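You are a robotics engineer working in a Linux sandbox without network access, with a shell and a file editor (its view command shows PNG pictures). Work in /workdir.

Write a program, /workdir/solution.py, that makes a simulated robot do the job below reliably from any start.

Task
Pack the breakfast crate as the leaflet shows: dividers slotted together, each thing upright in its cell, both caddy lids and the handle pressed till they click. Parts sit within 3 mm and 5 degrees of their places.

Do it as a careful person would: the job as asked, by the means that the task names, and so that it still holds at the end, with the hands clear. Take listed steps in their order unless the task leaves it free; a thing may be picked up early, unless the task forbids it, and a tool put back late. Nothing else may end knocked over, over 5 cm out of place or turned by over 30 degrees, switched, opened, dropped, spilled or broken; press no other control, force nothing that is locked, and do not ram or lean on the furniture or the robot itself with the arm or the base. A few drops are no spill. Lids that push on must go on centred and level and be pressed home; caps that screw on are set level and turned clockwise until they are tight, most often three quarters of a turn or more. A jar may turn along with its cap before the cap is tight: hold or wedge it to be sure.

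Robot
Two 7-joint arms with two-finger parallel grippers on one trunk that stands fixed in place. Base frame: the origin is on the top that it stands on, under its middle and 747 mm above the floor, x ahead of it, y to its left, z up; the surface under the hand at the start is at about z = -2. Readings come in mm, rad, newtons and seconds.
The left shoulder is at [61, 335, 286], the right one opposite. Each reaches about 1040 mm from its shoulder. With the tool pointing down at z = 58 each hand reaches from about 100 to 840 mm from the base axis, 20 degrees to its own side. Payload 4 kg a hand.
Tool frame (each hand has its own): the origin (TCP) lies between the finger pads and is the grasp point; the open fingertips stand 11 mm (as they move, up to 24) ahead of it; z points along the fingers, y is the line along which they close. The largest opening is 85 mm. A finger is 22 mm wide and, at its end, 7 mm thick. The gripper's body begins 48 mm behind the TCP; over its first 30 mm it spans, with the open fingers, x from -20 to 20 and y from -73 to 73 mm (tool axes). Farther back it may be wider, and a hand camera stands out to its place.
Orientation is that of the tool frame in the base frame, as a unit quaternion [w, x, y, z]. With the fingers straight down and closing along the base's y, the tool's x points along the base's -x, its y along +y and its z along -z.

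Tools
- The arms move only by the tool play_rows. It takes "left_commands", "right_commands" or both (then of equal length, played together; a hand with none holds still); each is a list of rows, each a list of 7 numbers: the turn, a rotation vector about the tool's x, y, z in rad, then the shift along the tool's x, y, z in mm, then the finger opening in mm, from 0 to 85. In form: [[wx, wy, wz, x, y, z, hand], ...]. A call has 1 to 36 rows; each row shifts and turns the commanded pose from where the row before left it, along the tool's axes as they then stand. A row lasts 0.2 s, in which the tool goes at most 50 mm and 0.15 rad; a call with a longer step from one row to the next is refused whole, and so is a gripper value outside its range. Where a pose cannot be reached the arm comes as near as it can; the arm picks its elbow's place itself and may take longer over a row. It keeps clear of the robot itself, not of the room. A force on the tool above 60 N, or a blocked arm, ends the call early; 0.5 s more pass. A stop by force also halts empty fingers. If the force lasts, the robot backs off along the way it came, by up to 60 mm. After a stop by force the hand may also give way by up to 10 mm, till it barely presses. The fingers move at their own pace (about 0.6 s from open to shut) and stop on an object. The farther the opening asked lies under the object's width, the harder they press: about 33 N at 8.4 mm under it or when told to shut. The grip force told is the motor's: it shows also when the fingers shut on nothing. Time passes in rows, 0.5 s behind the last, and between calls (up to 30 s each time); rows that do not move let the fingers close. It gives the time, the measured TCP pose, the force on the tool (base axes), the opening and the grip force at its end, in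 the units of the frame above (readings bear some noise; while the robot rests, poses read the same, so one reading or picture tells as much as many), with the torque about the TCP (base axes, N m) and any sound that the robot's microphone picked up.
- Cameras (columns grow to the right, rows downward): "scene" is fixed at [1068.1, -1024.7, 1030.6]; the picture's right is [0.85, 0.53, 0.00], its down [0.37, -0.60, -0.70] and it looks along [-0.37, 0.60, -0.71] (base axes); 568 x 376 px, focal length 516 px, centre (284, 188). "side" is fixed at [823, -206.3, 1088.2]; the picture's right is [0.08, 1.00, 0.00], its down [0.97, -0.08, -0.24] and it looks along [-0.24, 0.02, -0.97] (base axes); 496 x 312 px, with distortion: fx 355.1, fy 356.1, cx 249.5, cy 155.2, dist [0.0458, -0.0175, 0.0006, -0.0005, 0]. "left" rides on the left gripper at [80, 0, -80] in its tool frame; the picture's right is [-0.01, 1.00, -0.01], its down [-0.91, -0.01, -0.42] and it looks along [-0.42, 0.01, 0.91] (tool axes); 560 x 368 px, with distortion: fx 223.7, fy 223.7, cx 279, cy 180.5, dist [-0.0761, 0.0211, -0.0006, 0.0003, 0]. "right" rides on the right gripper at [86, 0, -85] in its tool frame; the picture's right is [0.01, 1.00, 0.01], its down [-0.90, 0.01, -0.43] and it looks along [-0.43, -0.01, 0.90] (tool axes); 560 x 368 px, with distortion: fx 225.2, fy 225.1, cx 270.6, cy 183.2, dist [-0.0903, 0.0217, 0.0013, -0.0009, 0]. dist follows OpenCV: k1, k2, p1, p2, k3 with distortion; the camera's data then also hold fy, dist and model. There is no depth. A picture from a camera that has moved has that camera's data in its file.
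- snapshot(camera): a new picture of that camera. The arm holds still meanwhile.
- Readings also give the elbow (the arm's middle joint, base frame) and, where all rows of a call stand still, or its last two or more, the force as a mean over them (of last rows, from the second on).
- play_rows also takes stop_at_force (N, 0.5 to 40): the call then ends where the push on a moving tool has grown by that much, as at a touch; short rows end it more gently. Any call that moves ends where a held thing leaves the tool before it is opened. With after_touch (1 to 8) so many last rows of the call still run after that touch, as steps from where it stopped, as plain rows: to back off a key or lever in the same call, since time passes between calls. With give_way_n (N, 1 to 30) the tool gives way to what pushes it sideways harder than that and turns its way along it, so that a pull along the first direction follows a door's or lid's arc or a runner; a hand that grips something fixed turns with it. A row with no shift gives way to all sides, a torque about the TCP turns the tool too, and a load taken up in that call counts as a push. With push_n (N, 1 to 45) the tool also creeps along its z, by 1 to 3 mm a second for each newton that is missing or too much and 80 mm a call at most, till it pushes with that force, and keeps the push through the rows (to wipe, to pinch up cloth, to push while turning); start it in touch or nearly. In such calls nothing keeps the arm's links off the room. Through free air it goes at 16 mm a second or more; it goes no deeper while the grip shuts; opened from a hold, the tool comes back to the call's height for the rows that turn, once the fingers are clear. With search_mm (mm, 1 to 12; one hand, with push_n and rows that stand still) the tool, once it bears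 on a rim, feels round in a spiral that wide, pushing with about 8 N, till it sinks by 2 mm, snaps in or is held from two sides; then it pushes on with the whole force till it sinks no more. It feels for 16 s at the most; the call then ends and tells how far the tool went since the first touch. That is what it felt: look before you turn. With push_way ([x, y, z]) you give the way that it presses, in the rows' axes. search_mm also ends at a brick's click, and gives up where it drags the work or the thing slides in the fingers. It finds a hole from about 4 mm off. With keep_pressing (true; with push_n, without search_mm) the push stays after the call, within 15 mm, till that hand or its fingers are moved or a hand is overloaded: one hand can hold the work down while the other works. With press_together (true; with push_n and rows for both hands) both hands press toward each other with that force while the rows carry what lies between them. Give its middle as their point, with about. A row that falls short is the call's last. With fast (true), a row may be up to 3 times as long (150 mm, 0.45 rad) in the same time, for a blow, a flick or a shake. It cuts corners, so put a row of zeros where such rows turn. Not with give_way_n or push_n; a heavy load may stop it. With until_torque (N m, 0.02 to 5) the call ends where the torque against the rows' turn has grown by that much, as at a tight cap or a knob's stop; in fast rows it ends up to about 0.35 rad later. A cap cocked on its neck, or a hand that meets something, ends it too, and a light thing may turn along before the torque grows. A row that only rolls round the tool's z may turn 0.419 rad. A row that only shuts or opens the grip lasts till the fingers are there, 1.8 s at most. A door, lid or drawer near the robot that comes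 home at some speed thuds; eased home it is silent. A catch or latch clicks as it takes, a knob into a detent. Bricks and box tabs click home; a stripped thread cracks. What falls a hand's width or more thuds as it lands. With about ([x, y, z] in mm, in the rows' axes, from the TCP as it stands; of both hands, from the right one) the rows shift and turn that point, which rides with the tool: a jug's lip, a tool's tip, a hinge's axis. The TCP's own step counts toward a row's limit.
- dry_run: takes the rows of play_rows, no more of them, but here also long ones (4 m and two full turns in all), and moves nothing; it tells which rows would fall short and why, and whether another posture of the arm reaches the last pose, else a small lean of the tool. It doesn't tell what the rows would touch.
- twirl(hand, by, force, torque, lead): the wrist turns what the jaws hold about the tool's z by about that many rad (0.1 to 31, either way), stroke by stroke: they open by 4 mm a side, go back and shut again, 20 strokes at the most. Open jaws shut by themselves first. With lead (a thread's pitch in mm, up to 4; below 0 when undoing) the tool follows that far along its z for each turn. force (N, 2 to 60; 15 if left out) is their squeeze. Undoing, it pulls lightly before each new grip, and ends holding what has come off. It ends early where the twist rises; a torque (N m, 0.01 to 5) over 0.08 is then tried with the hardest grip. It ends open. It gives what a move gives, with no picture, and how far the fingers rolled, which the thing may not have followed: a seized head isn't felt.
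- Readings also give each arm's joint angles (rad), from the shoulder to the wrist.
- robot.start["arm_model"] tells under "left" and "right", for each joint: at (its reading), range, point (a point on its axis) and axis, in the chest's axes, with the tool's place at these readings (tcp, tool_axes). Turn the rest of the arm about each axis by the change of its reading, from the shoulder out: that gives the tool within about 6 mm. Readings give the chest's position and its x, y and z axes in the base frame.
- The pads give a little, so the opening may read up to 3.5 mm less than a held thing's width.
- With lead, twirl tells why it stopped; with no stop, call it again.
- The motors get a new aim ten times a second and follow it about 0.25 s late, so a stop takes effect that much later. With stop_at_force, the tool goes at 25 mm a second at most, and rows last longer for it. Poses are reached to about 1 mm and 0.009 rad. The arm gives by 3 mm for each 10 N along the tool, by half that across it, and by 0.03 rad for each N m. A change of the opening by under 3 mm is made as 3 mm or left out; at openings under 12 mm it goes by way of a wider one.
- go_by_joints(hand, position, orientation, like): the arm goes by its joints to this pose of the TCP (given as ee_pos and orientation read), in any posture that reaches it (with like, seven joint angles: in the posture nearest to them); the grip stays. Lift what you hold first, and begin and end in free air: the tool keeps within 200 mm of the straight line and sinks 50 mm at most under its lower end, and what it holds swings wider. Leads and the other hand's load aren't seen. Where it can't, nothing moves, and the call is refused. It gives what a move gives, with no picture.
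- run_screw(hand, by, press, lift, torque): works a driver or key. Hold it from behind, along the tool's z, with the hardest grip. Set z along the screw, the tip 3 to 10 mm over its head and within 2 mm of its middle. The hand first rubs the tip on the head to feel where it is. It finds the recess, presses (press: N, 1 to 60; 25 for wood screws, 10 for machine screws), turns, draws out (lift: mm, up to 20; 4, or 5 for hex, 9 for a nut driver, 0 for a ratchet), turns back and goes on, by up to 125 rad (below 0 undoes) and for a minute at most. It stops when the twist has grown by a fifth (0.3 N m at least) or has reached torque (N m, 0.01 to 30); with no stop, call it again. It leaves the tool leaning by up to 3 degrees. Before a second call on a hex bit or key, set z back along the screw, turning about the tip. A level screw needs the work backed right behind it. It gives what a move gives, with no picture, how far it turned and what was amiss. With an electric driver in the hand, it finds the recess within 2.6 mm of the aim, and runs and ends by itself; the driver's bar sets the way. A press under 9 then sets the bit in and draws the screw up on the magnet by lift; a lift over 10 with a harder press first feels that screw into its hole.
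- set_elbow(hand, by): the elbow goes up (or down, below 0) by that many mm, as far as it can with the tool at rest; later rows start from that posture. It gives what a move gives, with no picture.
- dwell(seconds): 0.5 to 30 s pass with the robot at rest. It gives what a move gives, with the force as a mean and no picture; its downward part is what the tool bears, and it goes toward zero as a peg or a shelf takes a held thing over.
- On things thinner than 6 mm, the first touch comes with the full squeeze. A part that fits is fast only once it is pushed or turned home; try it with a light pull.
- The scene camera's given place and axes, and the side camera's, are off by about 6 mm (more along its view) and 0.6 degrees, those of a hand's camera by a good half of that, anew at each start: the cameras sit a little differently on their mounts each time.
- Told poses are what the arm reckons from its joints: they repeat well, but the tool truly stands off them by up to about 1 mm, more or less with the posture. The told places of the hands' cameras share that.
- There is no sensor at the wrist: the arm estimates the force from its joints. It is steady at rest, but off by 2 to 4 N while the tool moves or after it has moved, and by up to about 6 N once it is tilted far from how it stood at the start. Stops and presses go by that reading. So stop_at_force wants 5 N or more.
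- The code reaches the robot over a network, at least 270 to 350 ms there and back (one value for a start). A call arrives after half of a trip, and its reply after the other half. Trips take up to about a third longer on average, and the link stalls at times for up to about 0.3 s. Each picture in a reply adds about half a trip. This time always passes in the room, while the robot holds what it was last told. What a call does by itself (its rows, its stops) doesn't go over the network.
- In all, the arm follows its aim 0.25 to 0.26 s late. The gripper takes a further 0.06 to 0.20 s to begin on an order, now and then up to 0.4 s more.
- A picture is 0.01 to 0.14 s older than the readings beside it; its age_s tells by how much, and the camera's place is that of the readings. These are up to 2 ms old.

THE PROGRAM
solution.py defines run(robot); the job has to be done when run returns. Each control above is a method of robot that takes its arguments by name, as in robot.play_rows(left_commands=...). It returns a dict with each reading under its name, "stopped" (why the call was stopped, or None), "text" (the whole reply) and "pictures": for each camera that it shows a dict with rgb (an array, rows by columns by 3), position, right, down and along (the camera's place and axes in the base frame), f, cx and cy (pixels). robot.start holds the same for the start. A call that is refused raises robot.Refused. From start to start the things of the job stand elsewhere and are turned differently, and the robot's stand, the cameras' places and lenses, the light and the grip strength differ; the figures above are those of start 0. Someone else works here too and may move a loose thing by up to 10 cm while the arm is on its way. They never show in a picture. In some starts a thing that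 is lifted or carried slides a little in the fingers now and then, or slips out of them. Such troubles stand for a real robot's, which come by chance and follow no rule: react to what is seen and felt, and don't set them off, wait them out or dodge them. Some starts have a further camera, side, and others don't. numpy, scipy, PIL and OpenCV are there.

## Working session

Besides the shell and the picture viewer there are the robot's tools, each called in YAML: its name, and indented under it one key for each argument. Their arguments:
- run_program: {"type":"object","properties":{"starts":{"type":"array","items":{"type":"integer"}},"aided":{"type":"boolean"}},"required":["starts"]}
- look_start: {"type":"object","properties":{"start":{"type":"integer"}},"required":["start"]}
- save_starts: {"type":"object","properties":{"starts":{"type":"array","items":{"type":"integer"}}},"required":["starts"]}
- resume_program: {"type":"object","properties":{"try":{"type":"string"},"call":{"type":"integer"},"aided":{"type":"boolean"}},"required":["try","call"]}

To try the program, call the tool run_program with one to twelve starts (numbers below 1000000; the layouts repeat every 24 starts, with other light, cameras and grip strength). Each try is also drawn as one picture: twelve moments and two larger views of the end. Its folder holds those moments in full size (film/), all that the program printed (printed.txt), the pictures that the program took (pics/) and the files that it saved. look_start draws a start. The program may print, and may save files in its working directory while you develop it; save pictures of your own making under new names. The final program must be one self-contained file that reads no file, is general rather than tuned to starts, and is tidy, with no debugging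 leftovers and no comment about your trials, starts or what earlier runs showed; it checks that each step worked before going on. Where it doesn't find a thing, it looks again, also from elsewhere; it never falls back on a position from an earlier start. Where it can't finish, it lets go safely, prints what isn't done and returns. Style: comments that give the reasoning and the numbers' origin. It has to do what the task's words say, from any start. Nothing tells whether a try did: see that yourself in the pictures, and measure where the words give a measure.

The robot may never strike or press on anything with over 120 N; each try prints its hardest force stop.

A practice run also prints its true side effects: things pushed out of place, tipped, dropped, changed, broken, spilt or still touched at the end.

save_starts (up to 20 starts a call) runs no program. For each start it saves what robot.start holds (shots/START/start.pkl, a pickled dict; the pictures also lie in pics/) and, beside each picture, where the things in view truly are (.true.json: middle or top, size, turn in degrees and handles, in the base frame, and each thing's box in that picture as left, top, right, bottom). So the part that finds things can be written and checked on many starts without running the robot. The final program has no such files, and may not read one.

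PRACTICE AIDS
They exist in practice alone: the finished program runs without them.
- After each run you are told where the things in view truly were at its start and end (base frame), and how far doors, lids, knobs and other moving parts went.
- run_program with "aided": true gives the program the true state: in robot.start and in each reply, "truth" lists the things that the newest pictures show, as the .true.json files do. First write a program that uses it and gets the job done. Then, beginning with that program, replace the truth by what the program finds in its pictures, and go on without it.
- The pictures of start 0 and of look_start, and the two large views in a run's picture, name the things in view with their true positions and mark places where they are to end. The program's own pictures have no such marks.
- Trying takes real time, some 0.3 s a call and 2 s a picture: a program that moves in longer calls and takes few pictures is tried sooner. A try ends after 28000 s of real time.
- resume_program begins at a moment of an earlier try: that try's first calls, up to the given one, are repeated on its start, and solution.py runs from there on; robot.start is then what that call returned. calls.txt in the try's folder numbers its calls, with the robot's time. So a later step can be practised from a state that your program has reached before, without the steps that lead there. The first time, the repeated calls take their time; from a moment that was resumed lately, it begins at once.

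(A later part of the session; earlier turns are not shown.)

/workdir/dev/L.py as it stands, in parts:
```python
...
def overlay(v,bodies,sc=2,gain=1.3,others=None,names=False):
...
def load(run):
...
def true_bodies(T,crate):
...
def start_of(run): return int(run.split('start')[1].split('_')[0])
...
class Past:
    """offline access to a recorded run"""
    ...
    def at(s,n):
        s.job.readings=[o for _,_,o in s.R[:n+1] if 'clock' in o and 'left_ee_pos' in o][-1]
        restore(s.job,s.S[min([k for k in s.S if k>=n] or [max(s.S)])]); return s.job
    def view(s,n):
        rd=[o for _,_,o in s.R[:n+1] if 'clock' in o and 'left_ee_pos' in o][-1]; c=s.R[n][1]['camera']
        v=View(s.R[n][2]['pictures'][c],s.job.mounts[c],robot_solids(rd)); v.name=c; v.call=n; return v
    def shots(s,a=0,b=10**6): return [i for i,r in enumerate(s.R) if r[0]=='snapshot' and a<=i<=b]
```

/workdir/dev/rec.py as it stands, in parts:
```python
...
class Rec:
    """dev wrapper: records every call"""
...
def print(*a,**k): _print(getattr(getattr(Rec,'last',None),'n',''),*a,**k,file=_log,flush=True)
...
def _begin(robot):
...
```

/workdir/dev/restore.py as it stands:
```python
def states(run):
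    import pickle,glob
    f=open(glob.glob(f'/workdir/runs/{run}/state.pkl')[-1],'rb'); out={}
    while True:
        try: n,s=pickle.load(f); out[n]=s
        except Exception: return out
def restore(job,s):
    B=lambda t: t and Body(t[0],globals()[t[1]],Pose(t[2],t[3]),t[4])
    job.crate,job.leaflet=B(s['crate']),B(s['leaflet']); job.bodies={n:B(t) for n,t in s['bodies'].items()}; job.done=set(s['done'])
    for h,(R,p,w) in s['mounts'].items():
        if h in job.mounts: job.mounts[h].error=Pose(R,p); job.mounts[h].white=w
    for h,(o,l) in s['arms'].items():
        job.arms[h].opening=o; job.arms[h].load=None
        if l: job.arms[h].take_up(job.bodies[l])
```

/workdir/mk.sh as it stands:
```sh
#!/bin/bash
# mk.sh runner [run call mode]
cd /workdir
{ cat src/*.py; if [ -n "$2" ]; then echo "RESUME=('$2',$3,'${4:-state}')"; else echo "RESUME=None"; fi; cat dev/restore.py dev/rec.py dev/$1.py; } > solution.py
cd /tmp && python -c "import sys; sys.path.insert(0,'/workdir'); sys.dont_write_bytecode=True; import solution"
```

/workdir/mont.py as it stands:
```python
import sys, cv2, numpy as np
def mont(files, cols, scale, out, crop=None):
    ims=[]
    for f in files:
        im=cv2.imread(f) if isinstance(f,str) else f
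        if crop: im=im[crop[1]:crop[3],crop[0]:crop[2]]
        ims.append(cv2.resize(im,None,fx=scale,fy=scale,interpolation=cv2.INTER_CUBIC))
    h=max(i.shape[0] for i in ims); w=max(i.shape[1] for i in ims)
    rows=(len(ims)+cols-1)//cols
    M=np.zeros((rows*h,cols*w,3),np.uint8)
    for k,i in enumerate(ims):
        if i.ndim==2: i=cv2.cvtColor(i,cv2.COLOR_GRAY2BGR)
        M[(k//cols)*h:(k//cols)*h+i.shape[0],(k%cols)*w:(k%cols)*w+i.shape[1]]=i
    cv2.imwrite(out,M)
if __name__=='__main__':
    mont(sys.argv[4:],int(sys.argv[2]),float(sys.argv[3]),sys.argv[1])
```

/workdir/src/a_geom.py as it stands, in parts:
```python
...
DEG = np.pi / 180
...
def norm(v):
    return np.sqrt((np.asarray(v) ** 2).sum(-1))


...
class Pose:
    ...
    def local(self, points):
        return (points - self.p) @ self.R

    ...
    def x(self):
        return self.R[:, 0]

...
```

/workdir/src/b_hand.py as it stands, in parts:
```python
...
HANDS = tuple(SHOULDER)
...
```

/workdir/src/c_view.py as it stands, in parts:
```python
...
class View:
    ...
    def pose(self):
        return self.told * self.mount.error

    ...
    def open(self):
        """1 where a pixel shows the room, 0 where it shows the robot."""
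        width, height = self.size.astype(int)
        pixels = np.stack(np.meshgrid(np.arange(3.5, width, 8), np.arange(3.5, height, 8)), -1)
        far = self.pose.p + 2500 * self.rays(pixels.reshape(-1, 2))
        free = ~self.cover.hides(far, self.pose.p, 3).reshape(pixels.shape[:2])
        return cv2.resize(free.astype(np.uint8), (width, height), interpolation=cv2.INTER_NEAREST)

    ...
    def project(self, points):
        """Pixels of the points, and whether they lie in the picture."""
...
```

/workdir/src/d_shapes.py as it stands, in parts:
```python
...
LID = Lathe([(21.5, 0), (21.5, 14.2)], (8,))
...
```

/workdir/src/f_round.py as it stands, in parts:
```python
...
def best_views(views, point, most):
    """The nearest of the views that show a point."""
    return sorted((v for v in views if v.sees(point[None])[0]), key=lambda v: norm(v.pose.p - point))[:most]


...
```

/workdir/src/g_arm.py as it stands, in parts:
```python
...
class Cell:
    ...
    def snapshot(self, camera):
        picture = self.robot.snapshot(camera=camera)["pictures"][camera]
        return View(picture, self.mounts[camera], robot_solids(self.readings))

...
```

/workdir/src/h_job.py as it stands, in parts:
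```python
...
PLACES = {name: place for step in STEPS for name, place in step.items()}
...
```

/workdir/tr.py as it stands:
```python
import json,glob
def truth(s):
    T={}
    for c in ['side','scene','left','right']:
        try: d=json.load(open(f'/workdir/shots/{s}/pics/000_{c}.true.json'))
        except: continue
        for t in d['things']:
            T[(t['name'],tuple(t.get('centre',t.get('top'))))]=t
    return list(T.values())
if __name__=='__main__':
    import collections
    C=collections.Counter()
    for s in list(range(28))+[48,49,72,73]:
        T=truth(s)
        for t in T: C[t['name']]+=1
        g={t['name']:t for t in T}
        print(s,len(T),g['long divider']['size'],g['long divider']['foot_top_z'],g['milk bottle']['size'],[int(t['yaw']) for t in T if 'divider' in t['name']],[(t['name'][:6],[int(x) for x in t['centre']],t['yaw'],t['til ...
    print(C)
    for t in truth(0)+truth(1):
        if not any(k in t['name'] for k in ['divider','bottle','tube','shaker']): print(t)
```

```bash
cd /workdir && python -c "
import pickle
s=pickle.load(open('shots/5/start.pkl','rb'))
import pprint
pprint.pprint(s['arm_model'],width=200,compact=True)
print([k for k in s])
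"; grep -h "dry\|refused\|REFUSED" runs/*/log.txt runs/*/printed.txt | cut -c1-400 | head
```

```text
{'left': {'at': [-0.05463, 0.25604, -0.59463, 1.49959, 0.14382, 1.43065, 2.596],
          'axis': [[0.0, 0.0, -1.0], [-0.0546, 0.9985, 0.0], [0.2528, 0.0138, 0.9674], [0.496, 0.8567, -0.1418], [0.8466, -0.5134, -0.1403], [0.5186, 0.855, 0.0001], [-0.0005, 0.0005, -1.0]],
          'point': [[60.0, 330.0, -128.3], [59.7, 335.4, 0.0], [112.5, 344.6, 203.6], [162.6, 342.1, 408.0], [335.9, 229.6, 379.7], [425.4, 175.1, 364.8], [425.3, 175.0, 197.3]],
          'range': [[-3.05433, 3.05433], [-2.19911, 2.19911], [-3.05433, 3.05433], [0.03491, 2.53073], [-3.05433, 3.05433], [-2.04204, 2.04204], [-3.05433, 3.05433]],
          'slides': [False, False, False, False, False, False, False],
          'tcp': [425.2, 175.1, 55.3],
          'tool_axes': [[-1.0, -0.0005, 0.0005], [-0.0005, 1.0, 0.0005], [-0.0005, 0.0005, -1.0]]},
 'right': {'at': [0.00611, 0.36617, -0.61959, 1.61949, 0.2227, 1.22766, 2.47208],
           'axis': [[0.0, 0.0, 1.0], [-0.0061, 1.0, 0.0], [-0.358, -0.0022, -0.9337], [-0.5471, 0.8108, 0.2079], [-0.7383, -0.5845, 0.3367], [-0.6208, 0.784, -0.0001], [0.0002, 0.0003, 1.0]],
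           'point': [[60.0, -330.0, -128.3], [60.0, -335.4, 0.0], [135.4, -341.3, 196.5], [207.2, -335.7, 394.2], [357.6, -208.7, 325.4], [435.7, -146.6, 289.7], [435.6, -146.5, 122.3]],
           'range': [[-3.05433, 3.05433], [-2.19911, 2.19911], [-3.05433, 3.05433], [0.03491, 2.53073], [-3.05433, 3.05433], [-2.04204, 2.04204], [-3.05433, 3.05433]],
           'slides': [False, False, False, False, False, False, False],
           'tcp': [435.6, -146.6, -19.8],
           'tool_axes': [[-1.0, -0.0001, 0.0002], [-0.0001, 1.0, -0.0003], [-0.0002, -0.0003, -1.0]]}}
['stopped', 'text', 'clock', 'left_ee_pos', 'left_orientation', 'left_ft_force', 'left_wrist_torque', 'left_gripper_width', 'left_grip_force', 'left_joint angles', 'left_elbow', 'right_ee_pos', 'right_orientation', 'right_ft_force', 'right_wrist_torque', 'right_gripper_width', 'right_grip_force', 'right_joint angles', 'right_elbow', 'chest position', 'chest axes', 'pictures', 'arm_model']
```

```bash
cd /workdir && cat > dev/run0.py <<'EOF'
def run(robot):
    robot=Rec(robot)
    try:
        job=_begin(robot)
        for n,b in job.bodies.items(): print(n,job.crate.pose.local(b.pose.p).round(1),round(b.tilt/DEG))
        _print('missing',[n for n in PLACES if n not in job.bodies])
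        job.snapshot('scene')
    except Exception: print(_tb.format_exc()); _print('error')
    print('real',_tm.time()-robot.t0,robot.inside)
EOF
./mk.sh run0
```

```text
(no output)
```

run_program:
  starts: [25,27,28,29,30,32,33,35]

```text
start 25: the program ran to its end; ended at 102 s after 59 calls; force stops 0; side effects: none; picture: runs/010_start25/film.png
truly, at the start (base frame, mm): long divider middle [507.0, 281.0, 22.0], turned 2.0 degrees; long divider middle [530.0, 303.0, 22.0], turned 4.0 degrees; short divider middle [540.0, 166.0, 22.0], turned 4.0 degrees; short divider middle [541.0, 212.0, 22.0], turned 3.0 degrees; short divider middle [535.0, 249.0, 22.0], turned 2.0 degrees; milk bottle middle [340.0, -390.0, 12.0], turned 95.0 degrees; orange juice bottle middle [542.0, -409.0, 56.0], turned -104.0 degrees; berry juice bottle middle [435.0, -197.0, 56.0], turned 21.0 degrees; water bottle middle [465.0, -461.0, 48.0], turned -93.0 degrees; tea caddy middle [644.0, -435.0, 30.0], turned 53.0 degrees; muesli tube middle [667.0, 8.0, 45.0], turned 158.0 degrees; biscuit tube middle [476.0, -269.0, 45.0], turned -112.0 degrees; coffee caddy middle [402.0, -297.0, 30.0], turned 110.0 degrees; jam jar middle [537.0, -263.0, 32.0], turned 103.0 degrees; salt shaker middle [639.0, -258.0, 36.0], turned 112.0 degrees; pepper shaker middle [721.0, -388.0, 36.0], turned -49.0 degrees
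truly, at the end (base frame, mm): long divider middle [507.0, 281.0, 22.0], turned 2.0 degrees; long divider middle [530.0, 303.0, 22.0], turned 4.0 degrees; short divider middle [540.0, 166.0, 22.0], turned 4.0 degrees; short divider middle [541.0, 212.0, 22.0], turned 3.0 degrees; short divider middle [535.0, 249.0, 22.0], turned 2.0 degrees; milk bottle middle [340.0, -390.0, 12.0], turned 95.0 degrees; orange juice bottle middle [542.0, -409.0, 56.0], turned -104.0 degrees; berry juice bottle middle [435.0, -197.0, 56.0], turned 21.0 degrees; water bottle middle [465.0, -461.0, 48.0], turned -93.0 degrees; tea caddy middle [644.0, -435.0, 30.0], turned 53.0 degrees; muesli tube middle [667.0, 8.0, 45.0], turned 158.0 degrees; biscuit tube middle [476.0, -269.0, 45.0], turned -112.0 degrees; coffee caddy middle [402.0, -297.0, 30.0], turned 110.0 degrees; jam jar middle [537.0, -263.0, 32.0], turned 103.0 degrees; salt shaker middle [639.0, -258.0, 36.0], turned 112.0 degrees; pepper shaker middle [721.0, -388.0, 36.0], turned -49.0 degrees
missing []

start 27: the program ran to its end; ended at 108 s after 59 calls; force stops 0; side effects: none; picture: runs/010_start27/film.png
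truly, at the start (base frame, mm): long divider middle [464.0, 420.0, 24.0], turned 13.0 degrees; long divider middle [456.0, 454.0, 24.0], turned 13.0 degrees; short divider middle [488.0, 316.0, 24.0], turned 13.0 degrees; short divider middle [480.0, 350.0, 24.0], turned 13.0 degrees; short divider middle [472.0, 385.0, 24.0], turned 13.0 degrees; milk bottle middle [461.0, -239.0, 60.0], turned 158.0 degrees; orange juice bottle middle [557.0, -273.0, 60.0], turned -56.0 degrees; berry juice bottle middle [610.0, -153.0, 60.0], turned -55.0 degrees; water bottle middle [710.0, -101.0, 60.0], turned 140.0 degrees; tea caddy middle [625.0, -69.0, 41.0], turned -31.0 degrees; muesli tube middle [493.0, -329.0, 40.0], turned -49.0 degrees; biscuit tube middle [570.0, -206.0, 48.0], turned -155.0 degrees; coffee caddy middle [534.0, -124.0, 41.0], turned 63.0 degrees; jam jar middle [722.0, -163.0, 35.0], turned -5.0 degrees; salt shaker middle [424.0, -176.0, 30.0], turned 178.0 degrees; pepper shaker middle [717.0, -301.0, 13.0], turned -172.0 degrees
truly, at the end (base frame, mm): long divider middle [464.0, 420.0, 24.0], turned 13.0 degrees; long divider middle [456.0, 454.0, 24.0], turned 13.0 degrees; short divider middle [488.0, 316.0, 24.0], turned 13.0 degrees; short divider middle [480.0, 350.0, 24.0], turned 13.0 degrees; short divider middle [472.0, 385.0, 24.0], turned 13.0 degrees; milk bottle middle [461.0, -239.0, 60.0], turned 158.0 degrees; orange juice bottle middle [557.0, -273.0, 60.0], turned -56.0 degrees; berry juice bottle middle [610.0, -153.0, 60.0], turned -55.0 degrees; water bottle middle [710.0, -101.0, 60.0], turned 140.0 degrees; tea caddy middle [625.0, -69.0, 41.0], turned -31.0 degrees; muesli tube middle [493.0, -329.0, 40.0],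 turned -49.0 degrees; biscuit tube middle [570.0, -206.0, 48.0], turned -155.0 degrees; coffee caddy middle [534.0, -124.0, 41.0], turned 63.0 degrees; jam jar middle [722.0, -163.0, 35.0], turned -5.0 degrees; salt shaker middle [424.0, -176.0, 30.0], turned 178.0 degrees; pepper shaker middle [717.0, -301.0, 13.0], turned -172.0 degrees
missing []

start 28: the program ran to its end; ended at 110 s after 61 calls; force stops 0; side effects: none; picture: runs/010_start28/film.png
truly, at the start (base frame, mm): long divider middle [511.0, 410.0, 31.0], turned 6.0 degrees; long divider middle [500.0, 462.0, 31.0], turned 0.0 degrees; short divider middle [516.0, 286.0, 31.0], turned -2.0 degrees; short divider middle [518.0, 340.0, 31.0], turned 6.0 degrees; short divider middle [515.0, 375.0, 31.0], turned 6.0 degrees; milk bottle middle [427.0, -100.0, 67.0], turned 146.0 degrees; orange juice bottle middle [501.0, -74.0, 67.0], turned -157.0 degrees; berry juice bottle middle [345.0, -13.0, 32.0], turned 142.0 degrees; water bottle middle [487.0, -326.0, 58.0], turned 175.0 degrees; tea caddy middle [454.0, -153.0, 48.0], turned 2.0 degrees; muesli tube middle [613.0, -264.0, 56.0], turned 72.0 degrees; biscuit tube middle [712.0, -225.0, 56.0], turned 137.0 degrees; coffee caddy middle [530.0, -214.0, 48.0], turned 158.0 degrees; jam jar middle [700.0, 1.0, 42.0], turned 108.0 degrees; salt shaker middle [453.0, -235.0, 46.0], turned 155.0 degrees; pepper shaker middle [690.0, -136.0, 46.0], turned -175.0 degrees
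truly, at the end (base frame, mm): long divider middle [511.0, 410.0, 31.0], turned 6.0 degrees; long divider middle [500.0, 462.0, 31.0], turned 0.0 degrees; short divider middle [516.0, 286.0, 31.0], turned -2.0 degrees; short divider middle [518.0, 340.0, 31.0], turned 6.0 degrees; short divider middle [515.0, 375.0, 31.0], turned 6.0 degrees; milk bottle middle [427.0, -100.0, 67.0], turned 146.0 degrees; orange juice bottle middle [501.0, -74.0, 67.0], turned -157.0 degrees; berry juice bottle middle [345.0, -13.0, 32.0], turned 142.0 degrees; water bottle middle [487.0, -326.0, 58.0], turned 175.0 degrees; tea caddy middle [454.0, -153.0, 48.0], turned 2.0 degrees; muesli tube middle [613.0, -264.0, 56.0], turned 72.0 degrees; biscuit tube middle [712.0, -225.0, 56.0], turned 137.0 degrees; coffee caddy middle [530.0, -214.0, 48.0], turned 158.0 degrees; jam jar middle [700.0, 1.0, 42.0], turned 108.0 degrees; salt shaker middle [453.0, -235.0, 46.0], turned 155.0 degrees; pepper shaker middle [690.0, -136.0, 46.0], turned -175.0 degrees
missing []

start 29: the program ran to its end; ended at 101 s after 59 calls; force stops 0; side effects: none; picture: runs/010_start29/film.png
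truly, at the start (base frame, mm): long divider middle [745.0, 268.0, 23.0], turned -42.0 degrees; long divider middle [767.0, 293.0, 23.0], turned -42.0 degrees; short divider middle [677.0, 207.0, 23.0], turned -43.0 degrees; short divider middle [699.0, 217.0, 23.0], turned -42.0 degrees; short divider middle [722.0, 243.0, 23.0], turned -42.0 degrees; milk bottle middle [245.0, -138.0, 57.0], turned 145.0 degrees; orange juice bottle middle [381.0, -165.0, 57.0], turned 123.0 degrees; berry juice bottle middle [603.0, -47.0, 57.0], turned 62.0 degrees; water bottle middle [157.0, -229.0, 14.0], turned -46.0 degrees; tea caddy middle [368.0, -112.0, 39.0], turned -178.0 degrees; muesli tube middle [450.0, -237.0, 46.0], turned -20.0 degrees; biscuit tube middle [406.0, -270.0, 46.0], turned -50.0 degrees; coffee caddy middle [534.0, -142.0, 39.0], turned -27.0 degrees; jam jar middle [378.0, -54.0, 33.0], turned 162.0 degrees; salt shaker middle [360.0, 97.0, 28.0], turned 91.0 degrees; pepper shaker middle [357.0, 3.0, 37.0], turned -147.0 degrees
truly, at the end (base frame, mm): long divider middle [745.0, 268.0, 23.0], turned -42.0 degrees; long divider middle [767.0, 293.0, 23.0], turned -42.0 degrees; short divider middle [677.0, 207.0, 23.0], turned -43.0 degrees; short divider middle [699.0, 217.0, 23.0], turned -42.0 degrees; short divider middle [722.0, 243.0, 23.0], turned -42.0 degrees; milk bottle middle [245.0, -138.0, 57.0], turned 145.0 degrees; orange juice bottle middle [381.0, -165.0, 57.0], turned 123.0 degrees; berry juice bottle middle [603.0, -47.0, 57.0], turned 62.0 degrees; water bottle middle [157.0, -229.0, 14.0], turned -46.0 degrees; tea caddy middle [368.0, -112.0, 39.0], turned -178.0 degrees; muesli tube middle [450.0, -237.0, 46.0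], turned -20.0 degrees; biscuit tube middle [406.0, -270.0, 46.0], turned -50.0 degrees; coffee caddy middle [534.0, -142.0, 39.0], turned -27.0 degrees; jam jar middle [378.0, -54.0, 33.0], turned 162.0 degrees; salt shaker middle [360.0, 97.0, 28.0], turned 91.0 degrees; pepper shaker middle [357.0, 3.0, 37.0], turned -147.0 degrees
missing []

start 30: the program ran to its end; ended at 99 s after 59 calls; force stops 0; side effects: none; picture: runs/010_start30/film.png
truly, at the start (base frame, mm): long divider middle [450.0, 360.0, 22.0], turned 15.0 degrees; long divider middle [441.0, 392.0, 22.0], turned 15.0 degrees; short divider middle [475.0, 261.0, 22.0], turned 15.0 degrees; short divider middle [467.0, 294.0, 22.0], turned 15.0 degrees; short divider middle [458.0, 327.0, 22.0], turned 15.0 degrees; milk bottle middle [456.0, -329.0, 47.0], turned -116.0 degrees; orange juice bottle middle [651.0, 28.0, 56.0], turned -21.0 degrees; berry juice bottle middle [613.0, -80.0, 56.0], turned 143.0 degrees; water bottle middle [381.0, -48.0, 47.0], turned -87.0 degrees; tea caddy middle [469.0, -101.0, 38.0], turned -128.0 degrees; muesli tube middle [422.0, -224.0, 37.0], turned 15.0 degrees; biscuit tube middle [507.0, -276.0, 45.0], turned 144.0 degrees; coffee caddy middle [626.0, -216.0, 38.0], turned -144.0 degrees; jam jar middle [719.0, -200.0, 32.0], turned 66.0 degrees; salt shaker middle [530.0, -171.0, 36.0], turned 173.0 degrees; pepper shaker middle [783.0, -288.0, 27.0], turned 108.0 degrees
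truly, at the end (base frame, mm): long divider middle [450.0, 360.0, 22.0], turned 15.0 degrees; long divider middle [441.0, 392.0, 22.0], turned 15.0 degrees; short divider middle [475.0, 261.0, 22.0], turned 15.0 degrees; short divider middle [467.0, 294.0, 22.0], turned 15.0 degrees; short divider middle [458.0, 327.0, 22.0], turned 15.0 degrees; milk bottle middle [456.0, -329.0, 47.0], turned -116.0 degrees; orange juice bottle middle [651.0, 28.0, 56.0], turned -21.0 degrees; berry juice bottle middle [613.0, -80.0, 56.0], turned 143.0 degrees; water bottle middle [381.0, -48.0, 47.0], turned -87.0 degrees; tea caddy middle [469.0, -101.0, 38.0], turned -128.0 degrees; muesli tube middle [422.0, -224.0, 37.0], turned 15.0 degrees; biscuit tube middle [507.0, -276.0, 45.0], turned 144.0 degrees; coffee caddy middle [626.0, -216.0, 38.0], turned -144.0 degrees; jam jar middle [719.0, -200.0, 32.0], turned 66.0 degrees; salt shaker middle [530.0, -171.0, 36.0], turned 173.0 degrees; pepper shaker middle [783.0, -288.0, 27.0], turned 108.0 degrees
missing []

start 32: the program ran to its end; ended at 105 s after 59 calls; force stops 0; side effects: none; picture: runs/010_start32/film.png
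truly, at the start (base frame, mm): long divider middle [546.0, 320.0, 21.0], turned 3.0 degrees; long divider middle [544.0, 354.0, 21.0], turned 3.0 degrees; short divider middle [529.0, 211.0, 21.0], turned 19.0 degrees; short divider middle [550.0, 253.0, 21.0], turned 3.0 degrees; short divider middle [547.0, 273.0, 21.0], turned 4.0 degrees; milk bottle middle [527.0, -380.0, 46.0], turned 162.0 degrees; orange juice bottle middle [692.0, -191.0, 54.0], turned 137.0 degrees; berry juice bottle middle [374.0, -159.0, 11.0], turned -74.0 degrees; water bottle middle [477.0, -228.0, 54.0], turned 92.0 degrees; tea caddy middle [696.0, -381.0, 28.0], turned -84.0 degrees; muesli tube middle [617.0, -317.0, 44.0], turned -80.0 degrees; biscuit tube middle [610.0, -139.0, 44.0], turned 90.0 degrees; coffee caddy middle [510.0, -134.0, 37.0], turned -113.0 degrees; jam jar middle [676.0, -281.0, 31.0], turned 174.0 degrees; salt shaker middle [460.0, -286.0, 34.0], turned 132.0 degrees; pepper shaker middle [528.0, -297.0, 34.0], turned -66.0 degrees
truly, at the end (base frame, mm): long divider middle [546.0, 320.0, 21.0], turned 3.0 degrees; long divider middle [544.0, 354.0, 21.0], turned 3.0 degrees; short divider middle [529.0, 211.0, 21.0], turned 19.0 degrees; short divider middle [550.0, 253.0, 21.0], turned 3.0 degrees; short divider middle [547.0, 273.0, 21.0], turned 4.0 degrees; milk bottle middle [527.0, -380.0, 46.0], turned 162.0 degrees; orange juice bottle middle [692.0, -191.0, 54.0], turned 137.0 degrees; berry juice bottle middle [374.0, -159.0, 11.0], turned -74.0 degrees; water bottle middle [477.0, -228.0, 54.0], turned 92.0 degrees; tea caddy middle [696.0, -381.0, 28.0], turned -84.0 degrees; muesli tube middle [617.0, -317.0, 44.0], turned -80.0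 degrees; biscuit tube middle [610.0, -139.0, 44.0], turned 90.0 degrees; coffee caddy middle [510.0, -134.0, 37.0], turned -113.0 degrees; jam jar middle [676.0, -281.0, 31.0], turned 174.0 degrees; salt shaker middle [460.0, -286.0, 34.0], turned 132.0 degrees; pepper shaker middle [528.0, -297.0, 34.0], turned -66.0 degrees
missing []

start 33: the program ran to its end; ended at 97 s after 59 calls; force stops 0; side effects: none; picture: runs/010_start33/film.png
truly, at the start (base frame, mm): long divider middle [538.0, 265.0, 25.0], turned -7.0 degrees; long divider middle [542.0, 300.0, 25.0], turned -7.0 degrees; short divider middle [515.0, 142.0, 25.0], turned -4.0 degrees; short divider middle [530.0, 197.0, 25.0], turned -7.0 degrees; short divider middle [534.0, 231.0, 25.0], turned -7.0 degrees; milk bottle middle [356.0, -491.0, 15.0], turned 172.0 degrees; orange juice bottle middle [346.0, -340.0, 59.0], turned 46.0 degrees; berry juice bottle middle [325.0, -80.0, 50.0], turned 20.0 degrees; water bottle middle [622.0, -82.0, 59.0], turned -11.0 degrees; tea caddy middle [417.0, -340.0, 41.0], turned -72.0 degrees; muesli tube middle [451.0, -186.0, 48.0], turned 171.0 degrees; biscuit tube middle [612.0, -161.0, 48.0], turned -152.0 degrees; coffee caddy middle [531.0, -191.0, 41.0], turned 100.0 degrees; jam jar middle [498.0, -417.0, 35.0], turned 61.0 degrees; salt shaker middle [600.0, -415.0, 38.0], turned 69.0 degrees; pepper shaker middle [512.0, -302.0, 38.0], turned 117.0 degrees
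truly, at the end (base frame, mm): long divider middle [538.0, 265.0, 25.0], turned -7.0 degrees; long divider middle [542.0, 300.0, 25.0], turned -7.0 degrees; short divider middle [515.0, 142.0, 25.0], turned -4.0 degrees; short divider middle [530.0, 197.0, 25.0], turned -7.0 degrees; short divider middle [534.0, 231.0, 25.0], turned -7.0 degrees; milk bottle middle [356.0, -491.0, 15.0], turned 172.0 degrees; orange juice bottle middle [346.0, -340.0, 59.0], turned 46.0 degrees; berry juice bottle middle [325.0, -80.0, 50.0], turned 20.0 degrees; water bottle middle [622.0, -82.0, 59.0], turned -11.0 degrees; tea caddy middle [417.0, -340.0, 41.0], turned -72.0 degrees; muesli tube middle [451.0, -186.0, 48.0], turned 171.0 degrees; biscuit tube middle [612.0, -161.0, 48.0], turned -152.0 degrees; coffee caddy middle [531.0, -191.0, 41.0], turned 100.0 degrees; jam jar middle [498.0, -417.0, 35.0], turned 61.0 degrees; salt shaker middle [600.0, -415.0, 38.0], turned 69.0 degrees; pepper shaker middle [512.0, -302.0, 38.0], turned 117.0 degrees
missing []

start 35: the program ran to its end; ended at 100 s after 61 calls; force stops 0; side effects: none; picture: runs/010_start35/film.png
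truly, at the start (base frame, mm): long divider middle [551.0, 271.0, 26.0], turned -4.0 degrees; long divider middle [557.0, 318.0, 26.0], turned -2.0 degrees; short divider middle [551.0, 181.0, 26.0], turned -2.0 degrees; short divider middle [553.0, 215.0, 26.0], turned -2.0 degrees; short divider middle [554.0, 250.0, 26.0], turned -2.0 degrees; milk bottle middle [380.0, -435.0, 52.0], turned 173.0 degrees; orange juice bottle middle [484.0, -264.0, 60.0], turned -76.0 degrees; berry juice bottle middle [406.0, -263.0, 60.0], turned -67.0 degrees; water bottle middle [650.0, -233.0, 60.0], turned -106.0 degrees; tea caddy middle [588.0, -193.0, 42.0], turned 55.0 degrees; muesli tube middle [658.0, -115.0, 49.0], turned 38.0 degrees; biscuit tube middle [404.0, -208.0, 49.0], turned 178.0 degrees; coffee caddy middle [431.0, -317.0, 42.0], turned -82.0 degrees; jam jar middle [619.0, -440.0, 28.0], turned 33.0 degrees; salt shaker middle [478.0, -176.0, 40.0], turned -154.0 degrees; pepper shaker middle [671.0, -365.0, 40.0], turned -93.0 degrees
truly, at the end (base frame, mm): long divider middle [551.0, 271.0, 26.0], turned -4.0 degrees; long divider middle [557.0, 318.0, 26.0], turned -2.0 degrees; short divider middle [551.0, 181.0, 26.0], turned -2.0 degrees; short divider middle [553.0, 215.0, 26.0], turned -2.0 degrees; short divider middle [554.0, 250.0, 26.0], turned -2.0 degrees; milk bottle middle [380.0, -435.0, 52.0], turned 173.0 degrees; orange juice bottle middle [484.0, -264.0, 60.0], turned -76.0 degrees; berry juice bottle middle [406.0, -263.0, 60.0], turned -67.0 degrees; water bottle middle [650.0, -233.0, 60.0], turned -106.0 degrees; tea caddy middle [588.0, -193.0, 42.0], turned 55.0 degrees; muesli tube middle [658.0, -115.0, 49.0],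 turned 38.0 degrees; biscuit tube middle [404.0, -208.0, 49.0], turned 178.0 degrees; coffee caddy middle [431.0, -317.0, 42.0], turned -82.0 degrees; jam jar middle [619.0, -440.0, 28.0], turned 33.0 degrees; salt shaker middle [478.0, -176.0, 40.0], turned -154.0 degrees; pepper shaker middle [671.0, -365.0, 40.0], turned -93.0 degrees
missing []
```

```bash
cd /workdir; for r in runs/010*; do echo $r $(grep -E "lid|honey|handle" $r/log.txt | cut -d' ' -f2- | tr -s ' '); done; grep -h "#\|dry\|real" runs/010*/log.txt | cut -c1-300; cd dev; cat > t19.py <<'EOF'
from L import *
ims=[]
for run in sorted(glob.glob('/workdir/runs/'+sys.argv[1])):
    run=os.path.basename(run); P=Past(run); j=P.at(999); V=[P.view(n) for n in P.shots()]; V=[v for v in V if v.name in HANDS]
    T=true_bodies(truth(start_of(run)%24),j.crate)
    e=[(round(float(min(norm((x.middle-b.middle)[:2]) for x in T if x.shape is b.shape and (x.name[:3]==n[:3]))),1),n) for n,b in j.bodies.items() if n not in('honey','handle') and b.shape is not LID]
    print(run,sorted(e)[-3:])
    for n in ('tea lid','coffee lid','honey'):
        b=j.bodies[n]; v=best_views(V,b.middle,1)[0]; im=cv2.copyMakeBorder(overlay(v,[b],3),100,100,100,100,0); c=(v.project(b.middle)[0]*3).astype(int)+100
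        ims.append(im[c[1]-90:c[1]+90,c[0]-100:c[0]+100].copy())
mont(ims,6,1,'../v/a.png')
EOF
python t19.py '010*'
```

```text
runs/010_start25 handle [ 33.1 366.6 1.8] 0 tea lid [178.1 110.4 0.1] 3 honey [ 166. -146.9 -0. ] 0 coffee lid [174.5 -91.9 0.1] 2
runs/010_start27 handle [ 51.4 372.1 0.6] 0 tea lid [160.9 29.8 0.2] 2 coffee lid [ 183.8 -120.3 0.7] 3 honey [ 184.5 -201.9 0. ] 0
runs/010_start28 handle [ 20.4 382.8 1.3] 0 tea lid [185.4 26.6 0.1] 2 honey [ 64.5 -199.6 0. ] 0 coffee lid [152.6 -72.7 0.2] 1
runs/010_start29 handle [ 33.1 365.6 0.7] 0 honey [ 33.5 -370.1 0. ] 0 coffee lid [141.9 148.4 0.5] 4 tea lid [135.4 41.5 0.6] 3
runs/010_start30 handle [ 52.4 352.9 0.8] 0 honey [175.7 135.6 0. ] 0 tea lid [175.8 34. -0.5] 1 coffee lid [ 176. -161.3 -0.1] 2
runs/010_start32 handle [ 17.2 360.7 1.2] 0 coffee lid [158. 95.6 0.2] 2 honey [ 136.4 -125.8 0. ] 0 tea lid [154.5 -69.6 -0.4] 1
runs/010_start33 handle [ 47. 366.5 1. ] 0 honey [ -82.6 -216.8 -0. ] 0 tea lid [173.5 147. -0. ] 2 coffee lid [ 176.2 -202.7 -0.3] 3
runs/010_start35 handle [ 21.8 373.7 1.5] 0 tea lid [144.8 21.8 -0.7] 1 honey [ 19.6 -391.7 0. ] 0 coffee lid [130.7 76.2 -0.2] 3
59 real 117.58030891418457 79.50466537475586
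59 real 126.1411509513855 83.59510231018066
61 real 123.33652210235596 86.39316964149475
59 real 121.60965251922607 82.42549633979797
59 real 113.76273322105408 78.37731862068176
59 real 121.59324169158936 82.57860898971558
59 real 110.13786220550537 77.89876317977905
61 real 104.56916642189026 79.03807735443115
010_start25 [(1.1, 'long divider 1'), (1.1, 'tea'), (1.2, 'coffee')]
010_start27 [(1.2, 'berry juice'), (1.2, 'coffee'), (1.5, 'long divider 1')]
010_start28 [(1.2, 'short divider 1'), (1.2, 'short divider 2'), (1.5, 'long divider 2')]
010_start29 [(1.2, 'long divider 1'), (1.2, 'short divider 3'), (1.4, 'short divider 1')]
010_start30 [(0.7, 'tea'), (0.9, 'coffee'), (1.0, 'long divider 2')]
010_start32 [(1.1, 'long divider 1'), (1.2, 'long divider 2'), (1.2, 'short divider 2')]
010_start33 [(1.0, 'short divider 3'), (1.1, 'short divider 1'), (1.3, 'long divider 2')]
010_start35 [(1.3, 'water'), (1.4, 'muesli'), (1.6, 'jam')]
```

View /workdir/v/a.png

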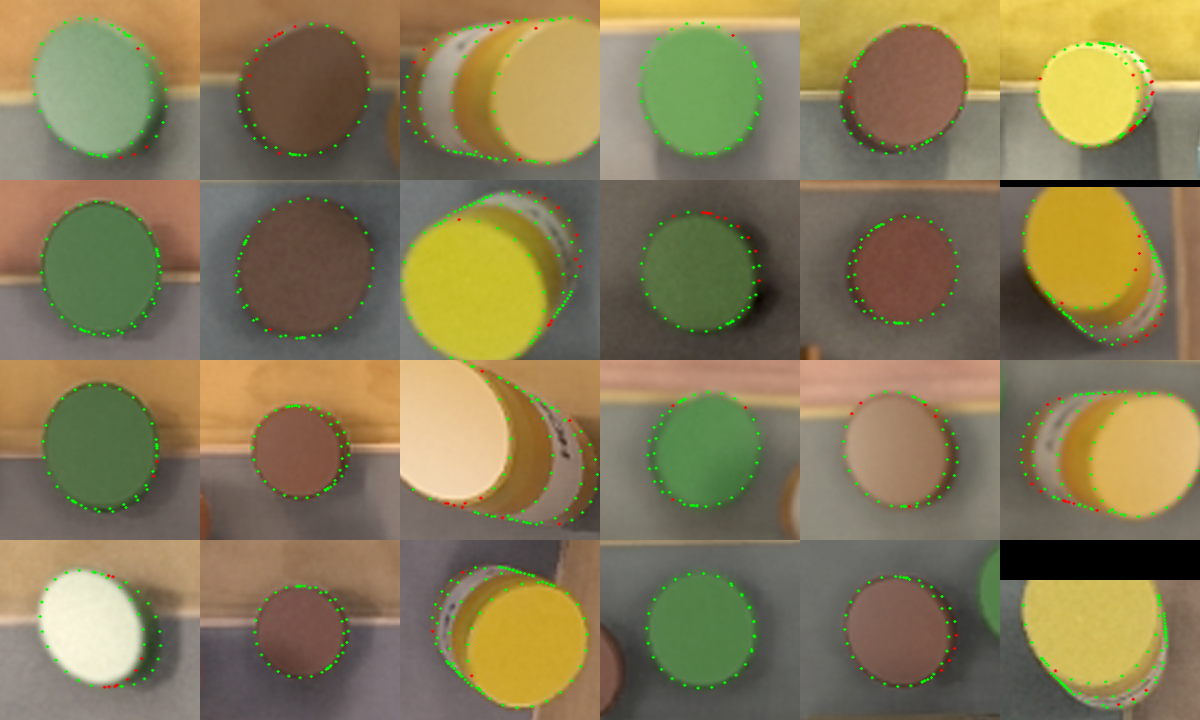

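```bash
cd /workdir && ls runs && tail -5 solution.py
```

```text
003_start0
004_start0
005_start0
005_start12
006_start10
006_start12
006_start13
006_start15
006_start19
006_start7
007_start2
008_start2
009_start2
010_start25
010_start27
010_start28
010_start29
010_start30
010_start32
010_start33
010_start35
        for n,b in job.bodies.items(): print(n,job.crate.pose.local(b.pose.p).round(1),round(b.tilt/DEG))
        _print('missing',[n for n in PLACES if n not in job.bodies])
        job.snapshot('scene')
    except Exception: print(_tb.format_exc()); _print('error')
    print('real',_tm.time()-robot.t0,robot.inside)
```

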